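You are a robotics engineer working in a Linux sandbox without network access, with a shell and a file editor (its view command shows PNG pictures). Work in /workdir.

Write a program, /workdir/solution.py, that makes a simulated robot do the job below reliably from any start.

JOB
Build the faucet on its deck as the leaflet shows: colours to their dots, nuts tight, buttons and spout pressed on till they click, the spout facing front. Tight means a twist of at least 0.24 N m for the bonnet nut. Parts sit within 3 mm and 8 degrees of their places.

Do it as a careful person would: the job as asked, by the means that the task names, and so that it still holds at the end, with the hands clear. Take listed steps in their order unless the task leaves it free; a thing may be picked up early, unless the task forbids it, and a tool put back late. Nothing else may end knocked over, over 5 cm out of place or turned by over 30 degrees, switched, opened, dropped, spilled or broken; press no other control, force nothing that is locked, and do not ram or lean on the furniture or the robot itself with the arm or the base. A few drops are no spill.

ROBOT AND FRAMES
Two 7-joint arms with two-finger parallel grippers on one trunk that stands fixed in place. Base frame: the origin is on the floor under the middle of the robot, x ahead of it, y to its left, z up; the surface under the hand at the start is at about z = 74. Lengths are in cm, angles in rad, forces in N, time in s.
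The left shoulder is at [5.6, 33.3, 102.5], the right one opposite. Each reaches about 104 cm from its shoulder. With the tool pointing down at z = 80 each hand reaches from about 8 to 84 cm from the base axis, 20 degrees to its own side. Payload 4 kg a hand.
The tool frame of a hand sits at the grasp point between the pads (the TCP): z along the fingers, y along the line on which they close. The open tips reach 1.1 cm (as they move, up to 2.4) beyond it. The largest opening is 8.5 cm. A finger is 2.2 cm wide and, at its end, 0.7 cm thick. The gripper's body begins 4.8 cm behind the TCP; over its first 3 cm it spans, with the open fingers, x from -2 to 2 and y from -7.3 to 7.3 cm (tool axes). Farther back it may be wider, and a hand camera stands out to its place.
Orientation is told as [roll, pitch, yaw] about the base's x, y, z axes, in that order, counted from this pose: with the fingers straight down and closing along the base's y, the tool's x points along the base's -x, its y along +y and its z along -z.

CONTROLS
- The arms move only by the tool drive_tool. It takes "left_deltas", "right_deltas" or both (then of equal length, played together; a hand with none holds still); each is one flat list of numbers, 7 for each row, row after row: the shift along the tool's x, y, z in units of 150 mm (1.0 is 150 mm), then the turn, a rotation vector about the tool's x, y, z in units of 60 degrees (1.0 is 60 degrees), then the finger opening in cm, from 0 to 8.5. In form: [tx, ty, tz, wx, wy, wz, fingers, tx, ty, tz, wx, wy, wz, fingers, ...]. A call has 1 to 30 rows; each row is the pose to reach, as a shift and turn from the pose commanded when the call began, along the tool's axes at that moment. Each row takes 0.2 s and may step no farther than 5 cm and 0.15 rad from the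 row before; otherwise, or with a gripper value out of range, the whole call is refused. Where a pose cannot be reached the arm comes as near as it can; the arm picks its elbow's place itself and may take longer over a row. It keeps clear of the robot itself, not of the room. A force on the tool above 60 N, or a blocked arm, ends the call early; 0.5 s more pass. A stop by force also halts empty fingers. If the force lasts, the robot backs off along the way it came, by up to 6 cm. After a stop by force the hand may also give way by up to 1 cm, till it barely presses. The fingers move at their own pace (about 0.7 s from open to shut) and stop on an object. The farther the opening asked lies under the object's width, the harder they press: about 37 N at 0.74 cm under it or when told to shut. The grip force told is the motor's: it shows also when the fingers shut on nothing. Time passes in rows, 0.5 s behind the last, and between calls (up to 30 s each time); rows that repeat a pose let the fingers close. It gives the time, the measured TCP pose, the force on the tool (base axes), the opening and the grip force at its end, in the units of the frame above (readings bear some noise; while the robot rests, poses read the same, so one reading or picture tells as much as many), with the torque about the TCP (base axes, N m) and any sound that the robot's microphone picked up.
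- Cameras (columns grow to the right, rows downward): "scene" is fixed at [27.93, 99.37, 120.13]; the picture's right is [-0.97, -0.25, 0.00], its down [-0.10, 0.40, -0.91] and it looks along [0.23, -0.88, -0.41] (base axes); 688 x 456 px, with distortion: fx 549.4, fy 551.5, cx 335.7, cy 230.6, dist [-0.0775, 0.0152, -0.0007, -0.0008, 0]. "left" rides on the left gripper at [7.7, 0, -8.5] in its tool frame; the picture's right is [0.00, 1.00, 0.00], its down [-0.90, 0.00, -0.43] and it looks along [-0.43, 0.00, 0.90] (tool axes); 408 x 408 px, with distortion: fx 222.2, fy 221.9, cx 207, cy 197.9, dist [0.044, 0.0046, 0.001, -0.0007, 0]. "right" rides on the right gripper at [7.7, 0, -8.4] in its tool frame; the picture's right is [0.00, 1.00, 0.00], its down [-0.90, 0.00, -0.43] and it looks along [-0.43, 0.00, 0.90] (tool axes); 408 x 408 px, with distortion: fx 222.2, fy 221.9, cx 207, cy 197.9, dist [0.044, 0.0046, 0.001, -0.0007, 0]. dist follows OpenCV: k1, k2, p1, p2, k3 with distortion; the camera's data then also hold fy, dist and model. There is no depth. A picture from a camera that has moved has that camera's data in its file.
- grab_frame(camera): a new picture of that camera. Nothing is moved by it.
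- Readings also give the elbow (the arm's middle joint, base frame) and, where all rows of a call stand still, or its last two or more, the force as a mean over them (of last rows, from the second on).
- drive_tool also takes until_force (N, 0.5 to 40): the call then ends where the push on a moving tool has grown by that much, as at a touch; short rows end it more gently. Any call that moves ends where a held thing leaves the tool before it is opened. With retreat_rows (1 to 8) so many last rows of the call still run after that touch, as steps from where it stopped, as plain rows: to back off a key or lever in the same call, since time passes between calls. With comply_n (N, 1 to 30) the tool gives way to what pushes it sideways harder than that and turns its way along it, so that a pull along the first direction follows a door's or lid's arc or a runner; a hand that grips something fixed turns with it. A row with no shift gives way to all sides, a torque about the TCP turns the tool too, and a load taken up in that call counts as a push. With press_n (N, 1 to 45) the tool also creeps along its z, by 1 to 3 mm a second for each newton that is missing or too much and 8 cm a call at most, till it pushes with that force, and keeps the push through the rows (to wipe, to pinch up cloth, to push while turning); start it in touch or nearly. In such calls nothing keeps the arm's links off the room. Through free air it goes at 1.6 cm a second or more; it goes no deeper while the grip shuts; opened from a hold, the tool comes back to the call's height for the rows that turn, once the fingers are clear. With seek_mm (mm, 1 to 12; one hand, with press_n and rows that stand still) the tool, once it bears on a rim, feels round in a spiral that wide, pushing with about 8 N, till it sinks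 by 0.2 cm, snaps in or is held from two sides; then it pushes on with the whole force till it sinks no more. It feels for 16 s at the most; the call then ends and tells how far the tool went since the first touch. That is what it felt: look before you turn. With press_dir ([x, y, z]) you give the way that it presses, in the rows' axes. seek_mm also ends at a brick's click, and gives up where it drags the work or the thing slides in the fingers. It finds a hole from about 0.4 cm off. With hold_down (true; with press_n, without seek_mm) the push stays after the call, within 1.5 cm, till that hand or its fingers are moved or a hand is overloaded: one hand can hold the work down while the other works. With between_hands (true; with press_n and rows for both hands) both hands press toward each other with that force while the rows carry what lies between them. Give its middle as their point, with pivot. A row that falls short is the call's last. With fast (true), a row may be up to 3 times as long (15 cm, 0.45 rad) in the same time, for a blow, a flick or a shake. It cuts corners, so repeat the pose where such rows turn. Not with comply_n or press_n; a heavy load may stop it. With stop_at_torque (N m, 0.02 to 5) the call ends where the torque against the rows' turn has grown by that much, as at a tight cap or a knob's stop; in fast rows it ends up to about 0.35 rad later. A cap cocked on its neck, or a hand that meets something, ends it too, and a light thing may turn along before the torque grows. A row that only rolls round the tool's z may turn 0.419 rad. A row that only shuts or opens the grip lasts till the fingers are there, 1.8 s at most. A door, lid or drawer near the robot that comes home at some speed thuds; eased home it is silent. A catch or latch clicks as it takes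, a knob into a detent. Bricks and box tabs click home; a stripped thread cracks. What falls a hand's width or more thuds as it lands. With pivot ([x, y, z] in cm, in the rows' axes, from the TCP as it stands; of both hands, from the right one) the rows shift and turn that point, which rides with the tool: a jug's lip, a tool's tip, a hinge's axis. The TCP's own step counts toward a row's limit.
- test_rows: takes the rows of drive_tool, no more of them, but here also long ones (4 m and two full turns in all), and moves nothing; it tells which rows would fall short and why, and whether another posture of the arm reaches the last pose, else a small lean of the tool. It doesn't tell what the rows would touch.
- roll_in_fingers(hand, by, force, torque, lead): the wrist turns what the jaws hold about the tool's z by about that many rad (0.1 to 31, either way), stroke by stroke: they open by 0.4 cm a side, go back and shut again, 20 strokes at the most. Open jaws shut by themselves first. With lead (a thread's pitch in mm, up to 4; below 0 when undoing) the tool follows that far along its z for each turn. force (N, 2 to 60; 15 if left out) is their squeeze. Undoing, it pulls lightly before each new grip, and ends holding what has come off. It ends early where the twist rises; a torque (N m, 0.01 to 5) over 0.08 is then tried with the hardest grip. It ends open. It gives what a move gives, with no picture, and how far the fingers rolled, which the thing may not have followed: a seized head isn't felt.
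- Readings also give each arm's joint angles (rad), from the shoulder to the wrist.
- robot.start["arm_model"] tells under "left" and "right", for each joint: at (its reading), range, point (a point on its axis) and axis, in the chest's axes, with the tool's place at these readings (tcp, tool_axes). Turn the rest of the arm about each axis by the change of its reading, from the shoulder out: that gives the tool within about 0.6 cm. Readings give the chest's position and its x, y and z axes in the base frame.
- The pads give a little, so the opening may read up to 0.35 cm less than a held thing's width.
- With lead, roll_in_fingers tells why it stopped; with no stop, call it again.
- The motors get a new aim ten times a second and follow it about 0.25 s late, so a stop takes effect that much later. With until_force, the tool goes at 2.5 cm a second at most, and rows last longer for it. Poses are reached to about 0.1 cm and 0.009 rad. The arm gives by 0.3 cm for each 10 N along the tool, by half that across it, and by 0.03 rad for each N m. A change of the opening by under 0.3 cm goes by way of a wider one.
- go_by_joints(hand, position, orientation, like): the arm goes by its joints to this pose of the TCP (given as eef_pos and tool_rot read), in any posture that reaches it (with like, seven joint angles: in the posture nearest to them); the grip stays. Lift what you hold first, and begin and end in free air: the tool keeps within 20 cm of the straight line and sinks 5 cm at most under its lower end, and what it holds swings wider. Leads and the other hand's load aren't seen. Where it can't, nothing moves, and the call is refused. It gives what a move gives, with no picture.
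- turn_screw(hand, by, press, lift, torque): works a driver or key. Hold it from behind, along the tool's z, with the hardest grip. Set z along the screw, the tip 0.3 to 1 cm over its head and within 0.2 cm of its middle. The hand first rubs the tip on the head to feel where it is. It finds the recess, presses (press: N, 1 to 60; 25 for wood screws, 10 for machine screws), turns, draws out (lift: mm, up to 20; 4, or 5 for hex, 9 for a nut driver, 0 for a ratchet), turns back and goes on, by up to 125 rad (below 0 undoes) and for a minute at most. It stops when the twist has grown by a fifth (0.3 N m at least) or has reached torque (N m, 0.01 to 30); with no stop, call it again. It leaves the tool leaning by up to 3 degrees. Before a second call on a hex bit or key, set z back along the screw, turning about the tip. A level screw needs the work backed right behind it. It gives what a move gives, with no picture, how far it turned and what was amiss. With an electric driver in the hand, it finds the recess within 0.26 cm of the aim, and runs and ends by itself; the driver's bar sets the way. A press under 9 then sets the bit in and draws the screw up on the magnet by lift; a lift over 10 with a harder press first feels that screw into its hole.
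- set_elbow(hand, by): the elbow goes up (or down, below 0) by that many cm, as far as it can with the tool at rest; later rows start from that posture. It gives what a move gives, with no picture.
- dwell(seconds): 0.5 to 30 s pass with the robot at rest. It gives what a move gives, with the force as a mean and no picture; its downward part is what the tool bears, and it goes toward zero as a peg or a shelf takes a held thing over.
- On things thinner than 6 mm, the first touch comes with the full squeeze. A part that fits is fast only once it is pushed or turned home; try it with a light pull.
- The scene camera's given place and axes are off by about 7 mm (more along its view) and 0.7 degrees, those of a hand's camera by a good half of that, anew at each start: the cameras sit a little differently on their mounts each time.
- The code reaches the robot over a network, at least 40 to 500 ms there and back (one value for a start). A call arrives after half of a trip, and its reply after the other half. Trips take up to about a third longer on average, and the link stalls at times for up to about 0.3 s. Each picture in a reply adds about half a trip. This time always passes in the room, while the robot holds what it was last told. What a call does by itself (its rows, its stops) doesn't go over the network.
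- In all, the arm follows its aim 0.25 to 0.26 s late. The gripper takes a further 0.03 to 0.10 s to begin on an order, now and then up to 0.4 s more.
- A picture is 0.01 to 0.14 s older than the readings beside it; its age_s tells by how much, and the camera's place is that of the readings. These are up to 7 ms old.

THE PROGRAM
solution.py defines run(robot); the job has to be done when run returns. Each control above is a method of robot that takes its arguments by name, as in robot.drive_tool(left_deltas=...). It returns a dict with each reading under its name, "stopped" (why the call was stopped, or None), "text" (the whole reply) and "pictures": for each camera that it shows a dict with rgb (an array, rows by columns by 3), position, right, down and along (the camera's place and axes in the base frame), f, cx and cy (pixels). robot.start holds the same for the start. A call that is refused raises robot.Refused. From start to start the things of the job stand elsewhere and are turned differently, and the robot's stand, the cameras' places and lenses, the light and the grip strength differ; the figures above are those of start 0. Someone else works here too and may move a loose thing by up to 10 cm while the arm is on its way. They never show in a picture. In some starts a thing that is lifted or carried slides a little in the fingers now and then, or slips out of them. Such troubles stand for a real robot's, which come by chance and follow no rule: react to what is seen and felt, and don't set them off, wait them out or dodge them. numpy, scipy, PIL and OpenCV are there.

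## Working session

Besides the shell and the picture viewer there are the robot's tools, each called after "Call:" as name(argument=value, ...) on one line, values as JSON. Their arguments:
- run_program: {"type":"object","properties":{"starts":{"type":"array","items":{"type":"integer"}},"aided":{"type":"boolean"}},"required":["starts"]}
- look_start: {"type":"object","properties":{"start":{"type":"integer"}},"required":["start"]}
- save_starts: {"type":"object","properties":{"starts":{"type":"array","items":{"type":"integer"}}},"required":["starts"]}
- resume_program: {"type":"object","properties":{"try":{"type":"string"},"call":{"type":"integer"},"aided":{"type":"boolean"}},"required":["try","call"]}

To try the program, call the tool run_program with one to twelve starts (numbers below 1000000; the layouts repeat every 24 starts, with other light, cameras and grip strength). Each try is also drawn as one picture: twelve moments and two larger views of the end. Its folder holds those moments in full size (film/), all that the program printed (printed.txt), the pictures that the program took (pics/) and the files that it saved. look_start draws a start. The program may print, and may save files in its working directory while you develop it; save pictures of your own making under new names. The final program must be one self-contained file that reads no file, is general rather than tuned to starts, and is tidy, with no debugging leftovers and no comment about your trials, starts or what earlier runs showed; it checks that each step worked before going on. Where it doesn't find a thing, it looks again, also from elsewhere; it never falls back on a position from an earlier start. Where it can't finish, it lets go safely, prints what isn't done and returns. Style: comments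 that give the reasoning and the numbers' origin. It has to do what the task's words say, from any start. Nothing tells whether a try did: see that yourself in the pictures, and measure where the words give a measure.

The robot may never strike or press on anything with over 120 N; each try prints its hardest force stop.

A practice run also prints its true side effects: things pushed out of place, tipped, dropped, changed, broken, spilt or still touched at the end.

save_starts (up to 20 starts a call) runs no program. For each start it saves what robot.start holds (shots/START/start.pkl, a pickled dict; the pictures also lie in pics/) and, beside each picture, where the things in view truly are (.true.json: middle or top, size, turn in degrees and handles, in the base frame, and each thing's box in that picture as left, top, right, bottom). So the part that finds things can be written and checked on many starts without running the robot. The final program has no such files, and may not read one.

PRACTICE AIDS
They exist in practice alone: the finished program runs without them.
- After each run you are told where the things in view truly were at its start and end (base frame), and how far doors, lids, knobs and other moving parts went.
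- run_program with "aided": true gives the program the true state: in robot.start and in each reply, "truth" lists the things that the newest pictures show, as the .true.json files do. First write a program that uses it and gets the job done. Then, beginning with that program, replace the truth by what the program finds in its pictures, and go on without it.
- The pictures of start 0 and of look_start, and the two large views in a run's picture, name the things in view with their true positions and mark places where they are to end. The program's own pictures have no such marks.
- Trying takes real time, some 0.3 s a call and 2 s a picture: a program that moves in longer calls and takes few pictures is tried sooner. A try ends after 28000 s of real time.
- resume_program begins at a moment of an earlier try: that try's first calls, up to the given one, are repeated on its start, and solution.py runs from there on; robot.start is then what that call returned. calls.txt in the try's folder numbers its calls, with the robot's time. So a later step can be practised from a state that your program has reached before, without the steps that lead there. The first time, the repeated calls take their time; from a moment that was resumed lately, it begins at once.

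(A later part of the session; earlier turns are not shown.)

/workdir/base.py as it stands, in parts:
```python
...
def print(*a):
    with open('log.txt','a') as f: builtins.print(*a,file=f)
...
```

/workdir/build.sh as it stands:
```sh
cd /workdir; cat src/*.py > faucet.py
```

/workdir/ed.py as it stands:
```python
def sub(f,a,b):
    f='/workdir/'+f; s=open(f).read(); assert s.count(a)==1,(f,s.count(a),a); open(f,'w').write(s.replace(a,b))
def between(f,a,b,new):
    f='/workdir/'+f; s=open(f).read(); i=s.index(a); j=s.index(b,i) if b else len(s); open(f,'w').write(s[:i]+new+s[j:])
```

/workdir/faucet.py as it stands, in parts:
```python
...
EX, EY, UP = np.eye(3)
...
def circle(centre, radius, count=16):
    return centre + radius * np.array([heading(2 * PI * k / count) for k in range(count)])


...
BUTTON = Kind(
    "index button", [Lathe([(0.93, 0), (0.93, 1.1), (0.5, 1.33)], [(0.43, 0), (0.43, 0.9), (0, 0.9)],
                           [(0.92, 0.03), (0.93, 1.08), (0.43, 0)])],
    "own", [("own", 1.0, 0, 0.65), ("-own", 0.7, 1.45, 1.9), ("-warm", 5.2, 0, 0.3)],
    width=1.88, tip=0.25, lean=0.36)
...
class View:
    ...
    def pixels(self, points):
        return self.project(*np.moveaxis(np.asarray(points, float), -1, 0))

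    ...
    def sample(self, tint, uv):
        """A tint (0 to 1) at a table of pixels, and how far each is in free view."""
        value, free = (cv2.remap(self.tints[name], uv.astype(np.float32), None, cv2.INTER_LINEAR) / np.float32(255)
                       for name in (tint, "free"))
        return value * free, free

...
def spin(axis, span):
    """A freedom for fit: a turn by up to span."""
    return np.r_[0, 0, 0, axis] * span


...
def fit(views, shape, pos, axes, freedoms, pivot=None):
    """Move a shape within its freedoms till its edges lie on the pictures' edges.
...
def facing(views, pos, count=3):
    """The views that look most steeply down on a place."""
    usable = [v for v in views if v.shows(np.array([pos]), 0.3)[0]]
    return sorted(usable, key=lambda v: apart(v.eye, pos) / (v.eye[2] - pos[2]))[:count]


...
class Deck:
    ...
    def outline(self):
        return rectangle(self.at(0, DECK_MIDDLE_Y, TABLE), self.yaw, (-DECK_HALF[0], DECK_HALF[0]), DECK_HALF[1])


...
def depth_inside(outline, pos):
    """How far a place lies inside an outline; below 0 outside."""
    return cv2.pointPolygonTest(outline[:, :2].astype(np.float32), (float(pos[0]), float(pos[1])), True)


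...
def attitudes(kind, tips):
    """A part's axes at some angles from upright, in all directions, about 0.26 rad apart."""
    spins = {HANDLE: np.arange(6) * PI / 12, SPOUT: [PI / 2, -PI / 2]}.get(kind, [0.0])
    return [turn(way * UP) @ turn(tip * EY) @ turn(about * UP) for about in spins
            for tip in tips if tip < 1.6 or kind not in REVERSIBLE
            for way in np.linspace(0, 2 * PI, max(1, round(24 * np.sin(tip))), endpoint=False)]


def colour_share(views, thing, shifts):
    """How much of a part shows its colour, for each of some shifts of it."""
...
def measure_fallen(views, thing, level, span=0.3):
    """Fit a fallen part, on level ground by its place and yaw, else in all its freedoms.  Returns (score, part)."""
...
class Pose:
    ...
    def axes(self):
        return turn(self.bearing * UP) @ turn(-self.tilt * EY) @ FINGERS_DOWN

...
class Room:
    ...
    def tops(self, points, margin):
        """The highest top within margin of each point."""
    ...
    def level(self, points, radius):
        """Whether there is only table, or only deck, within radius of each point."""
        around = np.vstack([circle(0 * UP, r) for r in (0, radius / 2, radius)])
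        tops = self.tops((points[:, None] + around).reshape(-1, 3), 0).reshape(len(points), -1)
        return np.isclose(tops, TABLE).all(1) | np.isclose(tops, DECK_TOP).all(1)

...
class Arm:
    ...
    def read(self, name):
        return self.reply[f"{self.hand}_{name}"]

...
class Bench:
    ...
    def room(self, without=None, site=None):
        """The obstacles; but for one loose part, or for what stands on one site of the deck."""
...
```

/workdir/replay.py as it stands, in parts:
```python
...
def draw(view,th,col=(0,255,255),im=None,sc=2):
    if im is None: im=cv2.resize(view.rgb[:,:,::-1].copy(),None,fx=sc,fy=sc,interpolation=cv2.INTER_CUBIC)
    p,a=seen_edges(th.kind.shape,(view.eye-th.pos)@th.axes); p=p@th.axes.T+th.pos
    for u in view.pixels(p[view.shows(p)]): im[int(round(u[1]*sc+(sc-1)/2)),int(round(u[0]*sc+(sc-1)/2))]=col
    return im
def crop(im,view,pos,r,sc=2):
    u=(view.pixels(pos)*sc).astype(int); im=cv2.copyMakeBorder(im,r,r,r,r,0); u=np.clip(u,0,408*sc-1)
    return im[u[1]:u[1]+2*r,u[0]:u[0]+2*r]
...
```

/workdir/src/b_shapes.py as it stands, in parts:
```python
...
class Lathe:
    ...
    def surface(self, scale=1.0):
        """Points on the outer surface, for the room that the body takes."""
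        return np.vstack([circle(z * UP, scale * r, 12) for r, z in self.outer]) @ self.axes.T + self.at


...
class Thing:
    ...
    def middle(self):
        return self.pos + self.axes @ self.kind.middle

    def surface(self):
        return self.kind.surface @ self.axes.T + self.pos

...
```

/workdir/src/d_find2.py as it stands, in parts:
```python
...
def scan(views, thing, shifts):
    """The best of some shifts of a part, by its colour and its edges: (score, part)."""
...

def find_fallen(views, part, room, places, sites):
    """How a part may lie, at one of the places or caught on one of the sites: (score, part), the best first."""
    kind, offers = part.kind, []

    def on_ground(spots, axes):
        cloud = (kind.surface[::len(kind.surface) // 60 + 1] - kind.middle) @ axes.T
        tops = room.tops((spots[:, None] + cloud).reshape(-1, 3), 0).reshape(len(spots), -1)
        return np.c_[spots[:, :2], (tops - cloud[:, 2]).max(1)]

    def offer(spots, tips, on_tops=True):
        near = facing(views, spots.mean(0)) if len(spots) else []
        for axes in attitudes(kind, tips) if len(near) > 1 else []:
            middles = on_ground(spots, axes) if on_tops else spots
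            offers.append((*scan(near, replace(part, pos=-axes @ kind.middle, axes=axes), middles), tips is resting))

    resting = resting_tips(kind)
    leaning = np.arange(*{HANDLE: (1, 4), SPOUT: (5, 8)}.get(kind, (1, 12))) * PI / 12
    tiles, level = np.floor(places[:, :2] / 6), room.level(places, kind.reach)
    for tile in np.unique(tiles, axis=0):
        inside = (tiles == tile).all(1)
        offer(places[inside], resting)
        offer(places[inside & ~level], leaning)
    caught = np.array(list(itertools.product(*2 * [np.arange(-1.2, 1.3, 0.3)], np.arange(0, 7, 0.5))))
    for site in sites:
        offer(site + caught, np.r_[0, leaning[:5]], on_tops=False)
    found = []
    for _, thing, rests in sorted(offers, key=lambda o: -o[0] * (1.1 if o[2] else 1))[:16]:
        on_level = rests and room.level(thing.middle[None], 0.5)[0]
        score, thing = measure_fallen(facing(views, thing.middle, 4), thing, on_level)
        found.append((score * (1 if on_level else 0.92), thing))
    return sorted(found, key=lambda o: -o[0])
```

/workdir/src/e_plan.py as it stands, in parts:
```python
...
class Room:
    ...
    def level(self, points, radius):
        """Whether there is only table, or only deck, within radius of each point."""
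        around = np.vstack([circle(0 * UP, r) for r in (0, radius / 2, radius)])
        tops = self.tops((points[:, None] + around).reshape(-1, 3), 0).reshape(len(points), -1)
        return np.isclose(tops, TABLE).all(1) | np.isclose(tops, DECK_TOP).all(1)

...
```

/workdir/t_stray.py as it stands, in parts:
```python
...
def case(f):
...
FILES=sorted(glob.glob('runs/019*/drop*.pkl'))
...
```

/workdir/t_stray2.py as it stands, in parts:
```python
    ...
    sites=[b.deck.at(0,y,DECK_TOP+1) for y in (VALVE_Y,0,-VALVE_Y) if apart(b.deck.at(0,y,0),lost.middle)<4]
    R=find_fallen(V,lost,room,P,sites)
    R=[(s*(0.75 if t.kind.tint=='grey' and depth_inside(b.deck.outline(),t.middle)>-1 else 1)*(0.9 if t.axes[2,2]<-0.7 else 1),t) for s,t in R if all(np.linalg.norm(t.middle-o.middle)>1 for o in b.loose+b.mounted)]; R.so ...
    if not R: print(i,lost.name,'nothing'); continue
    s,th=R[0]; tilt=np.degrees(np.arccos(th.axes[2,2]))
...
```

```bash
cd /workdir && sed -i 's/.reshape(len(points), -1)\n        return np.isclose/XX/; s/tops = self.tops((points\[:, None\] + around).reshape(-1, 3), 0).reshape(len(points), -1)/tops = self.tops((points[:, None] + around).reshape(-1, 3), 0).reshape(-1, len(around))/' src/e_plan.py && sh build.sh && cat > t_stray3.py <<'EOF'
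from t_stray import *
ims=[]
for i in map(int,sys.argv[1:]):
    b,V,lost,T=case(FILES[i]); c=np.array(T['centre']); best=[]
    for ax in attitudes(lost.kind,[np.radians(T['tilt'])]):
        th=replace(lost,pos=c-ax@lost.kind.middle,axes=ax)
        p,a,q=fit(facing(V,c,4),th.kind.shape,th.pos,th.axes,[spin(UP,0.15)],c); best.append((q,replace(th,pos=p,axes=a)))
    q,th=max(best,key=lambda o:o[0]); print(i,q,colour_share(facing(V,c,4),th,np.zeros((1,3))),measure_fallen(facing(V,c,4),th,False)[0])
    sc=8 if lost.kind is BUTTON else 3
    ims.append(np.vstack([crop(draw(v,th,sc=sc),v,c,110,sc) for v in (facing(V,c,3)*3)[:3]]))
cv2.imwrite('v/a.png',np.hstack(ims))
EOF
python3 t_stray3.py 4 19 23 33 48 6 35
```

```text
4 0.3632637641333431 [0.73] 0.3282402653934351
19 0.40820615147521855 [0.92] 0.3989437514606816
23 0.3362571124372811 [0.7] 0.30817254535328487
33 0.36058604034558267 [0.67] 0.3349688815254224
48 0.39751677494125065 [0.74] 0.3605937225469617
6 0.4985740986640143 [0.9] 0.5437772341577812
35 0.4831209717509903 [0.89] 0.49312872807636393
```

View /workdir/v/a.png

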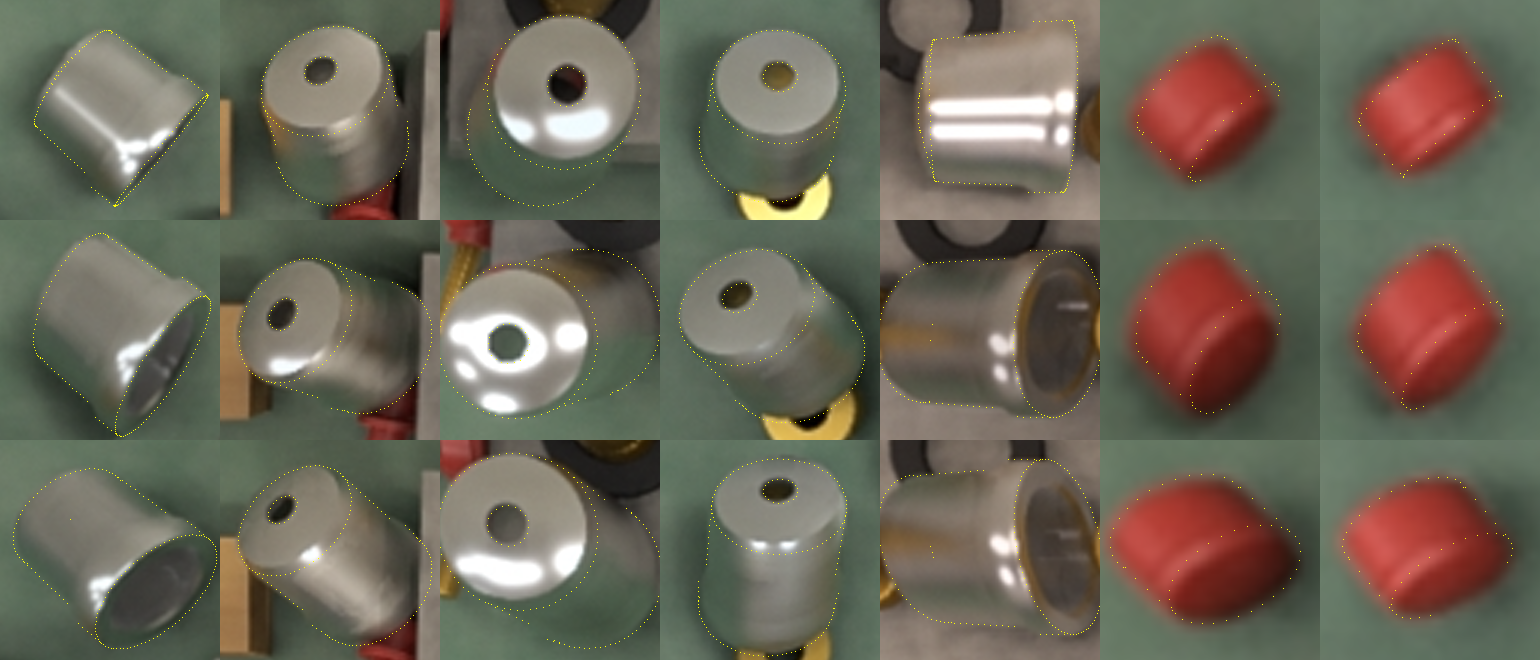

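```bash
cd /workdir && python3 - <<'EOF'
from ed import *
sub('src/d_find2.py','''def find_fallen(views, part, room, places, sites):
    """How a part may lie, at one of the places or caught on one of the sites: (score, part), the best first."""
''','''def find_fallen(views, part, room, places, sites, credit):
    """How a part may lie, at one of the places or caught on one of the sites: (score, part), the best first.

    credit(part) weighs what is found by how likely it is beforehand.
    """
''')
sub('src/d_find2.py','''key=lambda o: -o[0] * (1.1 if o[2] else 1))[:16]:''','''key=lambda o: -o[0] * credit(o[1]) * (1.1 if o[2] else 1))[:20]:''')
sub('src/d_find2.py','''score * (1 if on_level else 0.92)''','''score * credit(thing) * (1 if on_level else 0.92)''')
s=open('t_stray2.py').read()
i=s.index("    R=find_fallen"); j=s.index("    if not R:")
s=s[:i]+"""    credit=lambda t:(0.75 if t.kind.tint=='grey' and depth_inside(b.deck.outline(),t.middle)>-1 else 1)*(0.9 if t.axes[2,2]<-0.7 else 1)*all(np.linalg.norm(t.middle-o.middle)>1 for o in b.loose+b.mounted)
    R=find_fallen(V,lost,room,P,sites,credit)
"""+s[j:]
open('t_stray2.py','w').write(s)
EOF
sh build.sh
(OMP_NUM_THREADS=1 python3 t_stray2.py 0 2 > /tmp/s0.txt 2>&1 & OMP_NUM_THREADS=1 python3 t_stray2.py 1 2 > /tmp/s1.txt 2>&1; wait); sort -n /tmp/s0.txt /tmp/s1.txt
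```

```text
                                                                                                                                                                 ~~~~~~~~~~~~^~~~~~~~~~~~~~~~~~~~~~~
                             ~~~~~~~~~~~~^^^^^^^^^^^^^^^^^^^^^^^^^^^^^^^^
                   ~~~~~~~~~~~~~~^^^^^^^^^^^^^^^^^^^^^^^^^^^^^^^^^^^^^^^^^^^^^^^^^
                  ~~~~~~~~~~~~~~~~~~~~~~~~~~~~~~~~~~~~~~~~~~~~~~~~~~~~~~~~~~~~~~~~~~~~~~~~~^^^
    R=find_fallen(V,lost,room,P,sites,credit)
    print(i,lost.kind.name.split()[-1],'%.2f'%s,'other %.2f flip %.2f'%(other[0][0] if other else 0,flip[0][0] if flip else 0),'err',T and th.middle-T['centre'],'tilt %d/%s'%(tilt,T and T['tilt']),'far' if far else '','%ds'%(time.process_time()-t0),flush=True)
    return quality * np.sqrt(colour_share(views, found, np.zeros((1, 3)))[0]), found
    return umr_sum(a, axis, dtype, out, keepdims, initial, where)
    score, thing = measure_fallen(facing(views, thing.middle, 4), thing, on_level)
    total, seen = np.sum([view.sample(tint, view.pixels(points)) for view in views], 0).sum(2)
  File "/workdir/faucet.py", line 779, in colour_share
  File "/workdir/faucet.py", line 808, in measure_fallen
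  File "/workdir/faucet.py", line 842, in find_fallen
  File "/workdir/t_stray2.py", line 23, in <module>
  File "/workdir/t_stray2.py", line 27, in <module>
  s,th=R[0]; tilt=np.degrees(np.arccos(th.axes[2,2]))
/workdir/t_stray2.py:25: RuntimeWarning: invalid value encountered in arccos
0 gasket 0.53 other 0.00 flip 0.00 err [ 0.02 -0.03  0.02] tilt 8/9  10s
Traceback (most recent call last):
Traceback (most recent call last):
ValueError: cannot convert float NaN to integer
numpy.exceptions.AxisError: axis 2 is out of bounds for array of dimension 0
1 gasket 0.44 other 0.29 flip 0.00 err [-0.09  1.03  0.33] tilt 6/9  9s
2 red cartridge nothing
3 nut 0.54 other 0.41 flip 0.36 err [ 0.03  0.02 -0.04] tilt 37/39  22s
4 cover 0.30 other 0.12 flip 0.20 err [0.12 0.16 0.1 ] tilt 90/95  39s
5 handle 0.37 other 0.29 flip 0.24 err [ 0.03 -0.06 -0.12] tilt 17/15  76s
6 button 0.50 other 0.00 flip 0.47 err [-0.09  0.02 -0.07] tilt 90/90 far 3s
7 cartridge 0.42 other 0.00 flip 0.25 err [ 0.01  0.02 -0.1 ] tilt 0/0  6s
8 cover 0.33 other 0.19 flip 0.30 err [ 9.98 -6.55  6.52] tilt 92/95 far 21s
9 button 0.36 other 0.00 flip 0.36 err None tilt 179/None  4s
10 bush 0.71 other 0.00 flip 0.39 err [ 0.01  0.02 -0.03] tilt 0/0  12s
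11 flange 0.34 other 0.33 flip 0.00 err [-0.04 -0.05  0.04] tilt 1/0  59s
12 spout 0.16 other 0.12 flip 0.00 err None tilt 94/None  18s
13 collar 0.40 other 0.00 flip 0.29 err [-0.1   0.03  0.  ] tilt 179/180  7s
15 gasket 0.60 other 0.00 flip 0.00 err [ 0.    0.04 -0.18] tilt 0/0  12s
17 cartridge 0.47 other 0.29 flip 0.00 err [-0.04  0.02 -0.06] tilt 101/101  8s
19 cover 0.27 other 0.26 flip 0.00 err [  1.53 -15.66   2.39] tilt 25/26  43s
21 button 0.42 other 0.29 flip 0.37 err [-0.07  0.12  0.22] tilt 27/113  4s
23 cover 0.21 other 0.17 flip 0.15 err [ 0.13  0.05 -0.12] tilt 1/0  53s
25 blue index button nothing
27 collar 0.44 other 0.00 flip 0.00 err [ 0.08  0.   -0.05] tilt 2/0  14s
29 gasket 0.52 other 0.31 flip 0.00 err [-0.01 -0.04  0.03] tilt 56/55  10s
31 cartridge 0.51 other 0.13 flip 0.11 err [-0.02 -0.01 -0.1 ] tilt 0/0  5s
33 cover 0.32 other 0.31 flip 0.25 err [ 3.95 -8.73  5.03] tilt 79/24  32s
```

```bash
cd /workdir && python3 - <<'EOF'
from ed import *
between('src/d_find2.py','    def on_ground','    resting = ','''    def on_ground(spots, axes, overhang):
        """The part's middle over those spots where it would stay: it touches on every side of its middle."""
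        cloud = (kind.surface[::len(kind.surface) // 90 + 1] - kind.middle) @ axes.T
        under, beside = (room.tops((spots[:, None] + cloud).reshape(-1, 3), margin).reshape(len(spots), -1) - cloud[:, 2]
                         for margin in (0, 0.5))
        z = under.max(1)
        stays = ((beside > z[:, None] - 0.3) @ (cloud @ circle(0 * UP, 1, 8).T > -overhang)).all(1)
        middles = np.c_[spots[:, :2], z][stays]
        # The room's columns stand higher than the round and sloping things in them.
        return np.vstack([middles, middles[~room.level(middles, kind.radius)] - 0.7 * UP])

    def offer(spots, tips, on_tops=True):
        near = facing(views, spots.mean(0)) if len(spots) else []
        for axes in attitudes(kind, tips) if len(near) > 1 else []:
            middles = on_ground(spots, axes, 1.3 if tips is resting else 0.3) if on_tops else spots
            if len(middles):
                offers.append((*scan(near, replace(part, pos=-axes @ kind.middle, axes=axes), middles), tips is resting))

''')
sub('src/d_find2.py','''    total, seen = np.sum([view.sample(tint, view.pixels(points)) for view in views], 0).sum(2)
''','''    total, seen = sum((np.array(view.sample(tint, view.pixels(points))) for view in views),
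                      np.zeros((2, *points.shape[:2]))).sum(2)
''')
s=open('t_stray2.py').read().replace("np.arccos(th.axes[2,2])","np.arccos(np.clip(th.axes[2,2],-1,1))")
open('t_stray2.py','w').write(s)
EOF
sh build.sh
(OMP_NUM_THREADS=1 python3 t_stray2.py 0 2 > /tmp/s0.txt 2>&1 & OMP_NUM_THREADS=1 python3 t_stray2.py 1 2 > /tmp/s1.txt 2>&1; wait); sort -n /tmp/s0.txt /tmp/s1.txt | cut -c1-120
```

```text
Still running in the background as job /tmp/bash_jobs.1000/74d46ceea79f (pid 26998).
```

```bash
cd /workdir && sort -n /tmp/s0.txt /tmp/s1.txt | cut -c1-120 | sed 's/  */ /g; s/other /o/; s/flip /f/'
```

```text
0 gasket 0.53 o0.00 f0.00 err [ 0.04 -0.03 0.01] tilt 9/9 9s
1 gasket 0.44 o0.29 f0.00 err [-0.08 1.04 0.28] tilt 6/9 9s
2 red cartridge nothing
3 nut 0.54 o0.41 f0.36 err [ 0.02 0.03 -0.04] tilt 36/39 25s
4 cover 0.30 o0.15 f0.20 err [0.12 0.16 0.1 ] tilt 90/95 37s
5 handle 0.37 o0.23 f0.24 err [ 0.03 -0.07 -0.08] tilt 15/15 41s
6 button 0.50 o0.00 f0.47 err [-0.09 0.02 -0.07] tilt 90/90 far 3s
7 cartridge 0.42 o0.00 f0.25 err [ 0.01 0.02 -0.1 ] tilt 0/0 5s
8 cover 0.28 o0.18 f0.16 err [10.51 -6.08 5.24] tilt 84/95 far 8s
9 button 0.36 o0.00 f0.36 err None tilt 179/None 4s
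10 bush 0.71 o0.00 f0.44 err [ 0.01 0.02 -0.03] tilt 0/0 12s
11 flange 0.34 o0.34 f0.00 err [-0.04 -0.05 0.04] tilt 1/0 46s
12 spout 0.13 o0.13 f0.09 err None tilt 91/None 11s
13 collar 0.40 o0.00 f0.29 err [-0.1 0.03 0. ] tilt 179/180 8s
14 sprayer 0.37 o0.23 f0.23 err [-0.04 0.04 0.03] tilt 86/87 far 11s
15 gasket 0.60 o0.22 f0.21 err [ 0.01 0.04 -0.12] tilt 1/0 8s
16 gasket 0.57 o0.34 f0.00 err [-0.01 0.06 -0.15] tilt 0/0 8s
17 cartridge 0.47 o0.29 f0.00 err [-0.04 0.02 -0.06] tilt 101/101 6s
18 nut 0.69 o0.33 f0.43 err [0.01 0.04 0. ] tilt 0/0 19s
19 cover 0.20 o0.16 f0.14 err [-0.77 -1.7 3.07] tilt 115/26 37s
20 handle 0.34 o0.00 f0.27 err [-0.02 -0.01 0.05] tilt 0/0 63s
21 button 0.43 o0.00 f0.43 err [-0. 0.13 -0.08] tilt 74/113 4s
22 cartridge 0.47 o0.27 f0.29 err [ 0.05 0.1 -0.06] tilt 101/101 6s
23 cover 0.21 o0.20 f0.16 err [ 0.13 0.05 -0.12] tilt 1/0 42s
24 handle 0.26 o0.00 f0.20 err [ 0.05 -0.01 -0.05] tilt 1/0 52s
25 blue index button nothing
26 spout 0.15 o0.14 f0.00 err None tilt 71/None 59s
27 collar 0.45 o0.00 f0.00 err [ 0.1 0.01 -0.04] tilt 3/0 14s
28 sprayer 0.42 o0.30 f0.22 err [-0.01 0.01 -0.01] tilt 86/87 17s
29 gasket 0.52 o0.20 f0.19 err [-0.01 -0.04 0.03] tilt 56/55 9s
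30 gasket 0.72 o0.15 f0.20 err [-0.04 0.03 0. ] tilt 0/0 8s
31 cartridge 0.51 o0.13 f0.11 err [-0.02 -0.01 -0.1 ] tilt 0/0 4s
32 nut 0.72 o0.41 f0.46 err [0.04 0.04 0. ] tilt 0/0 25s
33 cover 0.31 o0.25 f0.00 err [ 0.12 0.01 -0.18] tilt 26/24 21s
34 handle 0.40 o0.00 f0.25 err [-0.05 0.04 0.07] tilt 1/0 55s
35 button 0.48 o0.00 f0.46 err [ 0.2 0.19 -0.33] tilt 0/90 3s
36 cartridge 0.51 o0.26 f0.24 err [-0.04 0.06 -0.06] tilt 101/101 7s
37 cover 0.28 o0.26 f0.17 err [ 0.06 0.09 -0.12] tilt 4/5 51s
38 handle 0.40 o0.34 f0.31 err [ 0.03 -0.02 0. ] tilt 0/0 27s
39 button 0.51 o0.00 f0.35 err None tilt 34/None 6s
40 spout 0.15 o0.13 f0.13 err None tilt 89/None 21s
41 collar 0.42 o0.00 f0.00 err [ 0.04 -0.07 0. ] tilt 0/0 16s
42 gasket 0.52 o0.23 f0.18 err [ 0.02 0.03 -0.02] tilt 69/69 6s
43 gasket 0.64 o0.16 f0.00 err [0.05 0. 0. ] tilt 0/0 7s
44 cartridge 0.50 o0.18 f0.30 err [ 0.03 0.01 -0.1 ] tilt 0/0 7s
45 button 0.62 o0.00 f0.43 err [ 0.05 -0.01 -0.03] tilt 0/0 3s
46 cartridge 0.42 o0.25 f0.00 err [ 0.01 -0.01 0.01] tilt 80/81 7s
47 nut 0.63 o0.00 f0.38 err [ 0.01 0. -0.07] tilt 0/0 24s
48 cover 0.25 o0.19 f0.18 err [ 0.01 0.08 -0.13] tilt 93/95 48s
49 handle 0.26 o0.18 f0.16 err [ 0.09 -0.05 -0.02] tilt 3/0 64s
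50 button 0.58 o0.00 f0.41 err None tilt 0/None 6s
51 spout 0.12 o0.12 f0.00 err None tilt 73/None 24s
52 sprayer 0.16 o0.13 f0.00 err [7.29 0.37 2.27] tilt 165/0 22s
53 gasket 0.51 o0.22 f0.23 err [-0.06 -0.02 0.01] tilt 42/138 8s
54 gasket 0.64 o0.21 f0.24 err [ 0.02 0.01 -0.22] tilt 0/0 6s
55 cartridge 0.47 o0.00 f0.00 err [ 0.04 0.01 -0.1 ] tilt 0/0 6s
56 nut 0.38 o0.29 f0.29 err [-10.1 5.88 1.21] tilt 92/90 14s
57 handle 0.36 o0.12 f0.26 err [0.01 0.04 0. ] tilt 0/0 26s
58 button 0.62 o0.35 f0.43 err [ 0.03 0.07 -0.03] tilt 0/0 3s
59 cartridge 0.37 o0.30 f0.25 err [-0.16 -0.07 0.24] tilt 101/107 far 5s
60 cover 0.25 o0.19 f0.17 err [-0.06 -0.08 -0.07] tilt 97/95 53s
61 button 0.62 o0.32 f0.43 err None tilt 0/None 6s
62 bush 0.69 o0.00 f0.36 err [-0.03 0.07 0. ] tilt 0/180 9s
63 flange 0.41 o0.24 f0.19 err [0.02 0.04 0.05] tilt 46/46 34s
64 spout 0.00 o0.00 f0.00 err None tilt 89/None 1s
65 sprayer 0.26 o0.20 f0.00 err [0.02 0.25 0. ] tilt 0/0 17s
66 gasket 0.64 o0.00 f0.00 err [-0.05 0.05 0. ] tilt 0/180 9s
67 gasket 0.62 o0.45 f0.00 err [ 2.43 8.02 -2.34] tilt 0/58 9s
68 cartridge 0.39 o0.14 f0.21 err [-0.09 -0.04 0.06] tilt 0/0 7s
69 nut 0.66 o0.34 f0.42 err None tilt 0/None 20s
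70 cover 0.35 o0.30 f0.31 err [ 1.73 -0.91 -0.5 ] tilt 90/95 far 5s
71 button 0.40 o0.00 f0.39 err [ 0.15 -0.08 -0.33] tilt 0/90 far 3s
72 button 0.56 o0.00 f0.39 err None tilt 0/None 5s
73 bush 0.71 o0.00 f0.43 err [-0. -0.02 0. ] tilt 0/0 20s
74 flange 0.34 o0.24 f0.29 err [-1.08 8.01 -1.07] tilt 178/0 42s
75 spout 0.17 o0.15 f0.00 err None tilt 74/None 16s
76 collar 0.35 o0.00 f0.23 err [-0.02 -0.04 0. ] tilt 0/0 6s
```

```bash
cd /workdir && ls && wc -l src/*.py && cat build.sh && cat wrapper.py && cat dev.py
```

```text
__pycache__
base.py
build.sh
cal0.py
col.py
dev.py
dims.py
ed.py
faucet.py
geo.py
mont.py
pics
replay.py
runs
shots
show.sh
side.py
solution.py
sp.py
src
start0
summ.py
t1.py
t2.py
t3.py
t4.py
t5.py
t6.py
t7.py
t_cov.py
t_det.py
t_find.py
t_hand.py
t_held.py
t_ins.py
t_stray.py
t_stray2.py
t_stray3.py
tab.py
v
vis.py
wrapper.py
wrapper_drop.py
wrapper_exp.py
wrapper_survey.py
   86 src/a_head.py
  202 src/b_shapes.py
  211 src/c_view.py
  252 src/d_find.py
  101 src/d_find2.py
  163 src/e_plan.py
  143 src/f_arm.py
  182 src/g_bench.py
  249 src/h_job.py
 1589 total
cd /workdir; cat src/*.py > faucet.py
import sys
sys.path.insert(0,'/workdir')
import cv2; cv2.setNumThreads(1)
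import dev
def run(robot): dev.run(robot)
"""development wrapper: logs every call and keeps pictures"""
import sys,os,pickle,builtins,time,traceback,re
import numpy as np
np.set_printoptions(suppress=True,precision=2,linewidth=250)
class State: t=0; n=0; truth=None; pics=0; robot=None
def log(*a):
    with open('log.txt','a') as f: builtins.print('%6.1f #%d'%(State.t,State.n),*a,file=f)
class Wrap:
    def __init__(s,r): s.r=r; s.start=r.start; s.Refused=r.Refused
    def __getattr__(s,name):
        def f(**kw):
            r=getattr(s.r,name)(**kw); State.n+=1; State.t=r.get('time_s',State.t)
            if r.get('truth'): State.truth=r['truth']
            h=kw.get('hand') or ('left' if 'left_deltas' in kw else 'right')
            if name!='grab_frame' and h+'_eef_pos' in r:
                o={k:v for k,v in kw.items() if 'deltas' not in k and k not in('hand','position','orientation','like','press_dir')}
                ex={k:v for k,v in r.items() if not re.match('(left|right)(_| joints)|chest|text|truth|pictures|time_s|stopped',k)}
                log('  .',name[:5],h[0],len(kw.get(h+'_deltas',[]))//7,o or '',r[h+'_eef_pos'],r[h+'_tool_rot'],'F',r[h+'_force'],'T',r[h+'_torque'],'w',r[h+'_width'],r[h+'_gripper_force'],'j',np.round(r[h+'_joint angles'],1),(r['stopped'] or '').split(';')[0],ex or '')
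            elif r.get('heard'): log('  . heard',r['heard'])
            return r
        return f
def install(F):
    def dev_look(arm,reply):
        pickle.dump(dict(pic=reply['pictures'][arm.hand],hand=arm.hand,frame=arm.frame(),keys=list(reply),width=arm.read('width'),truth=reply.get('truth'),error=arm.camera.error,mat=arm.camera.mat,mount=(arm.camera.mount_pos,arm.camera.mount_axes),held=arm.held and (arm.held.kind.name,arm.held.colour,arm.held.pos,arm.held.axes)),open('p%04d.pkl'%State.n,'wb'))
    def tr(th):
        if not State.truth: return None
        c=th.pos+th.axes[:,2]*th.kind.height/2
        T=[t for t in State.truth if th.kind.name in t['name'] and np.linalg.norm(np.array(t['centre'])-c)<4]
        return [(np.array(t['centre'])-c,t['tilt'],t['yaw']) for t in T]
    def dev_held(arm,tag):
        v=arm.look(); th=arm.load(); x,y,z=v.tool_axes.T
        d=F.unit(np.cross(y,th.pos-v.eye))
        p,a,q=F.fit([v],th.kind.shape,th.pos,th.axes,[F.slide(d,1.0)])
        log('held',tag,th.name,'across %.2f q %.2f'%((p-th.pos)@d,q),'true',[(e@v.tool_axes,t,yw) for e,t,yw in tr(th) or []])
    def dev_after(arm,th):
        v=arm.look()
        p,a,q=F.fit([v],th.kind.shape,th.pos,th.axes,[F.slide(F.UP,1.5)])
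        p2,a2,q2=F.fit([v],th.kind.shape,th.pos,th.axes,F.on_table(0.4))
        log('after',th.name,'dz %.2f q %.2f'%(p[2]-th.pos[2],q),(p2-th.pos)[:2],'q %.2f'%q2,'true',tr(th))
    def dev_chart(b,views):
        log('leaflet',b.leaflet,'fixtures',[(o.min(0)[:2],o.max(0)[:2],z) for o,z in b.fixtures])
        import cv2
        r=b.room(); im=cv2.applyColorMap(np.clip((r.widened[0]-74)*16,0,255).astype(np.uint8),cv2.COLORMAP_TURBO)
        cv2.polylines(im,[np.round((b.mat[:,1::-1]-r.LOW[::-1])/r.CELL).astype(np.int32)],True,(255,255,255))
        cv2.imwrite('room.png',im[-100:100:-1,-100:100:-1])
    def dev_final(b):
        for y in (9,-9):
            b.picture(b.nearer_arm(b.deck.at(0,y,0)),b.deck.at(-8,y,110),0.0,0.445)
        for a in b.arms: a.park(b.room())
        log('deck',b.deck)
    F.dev_final=dev_final
    F.note=log; F.print=lambda *a:log('PRINT',*a); F.dev_look=dev_look; F.dev_held=dev_held; F.dev_after=dev_after; F.dev_chart=dev_chart
def run(robot,fn=None):
    import faucet as F
    install(F); t=time.process_time()
    try: (fn or F.run)(Wrap(robot))
    except Exception: log('CRASH',traceback.format_exc()); print('CRASH')
    log('END cpu',time.process_time()-t)
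```

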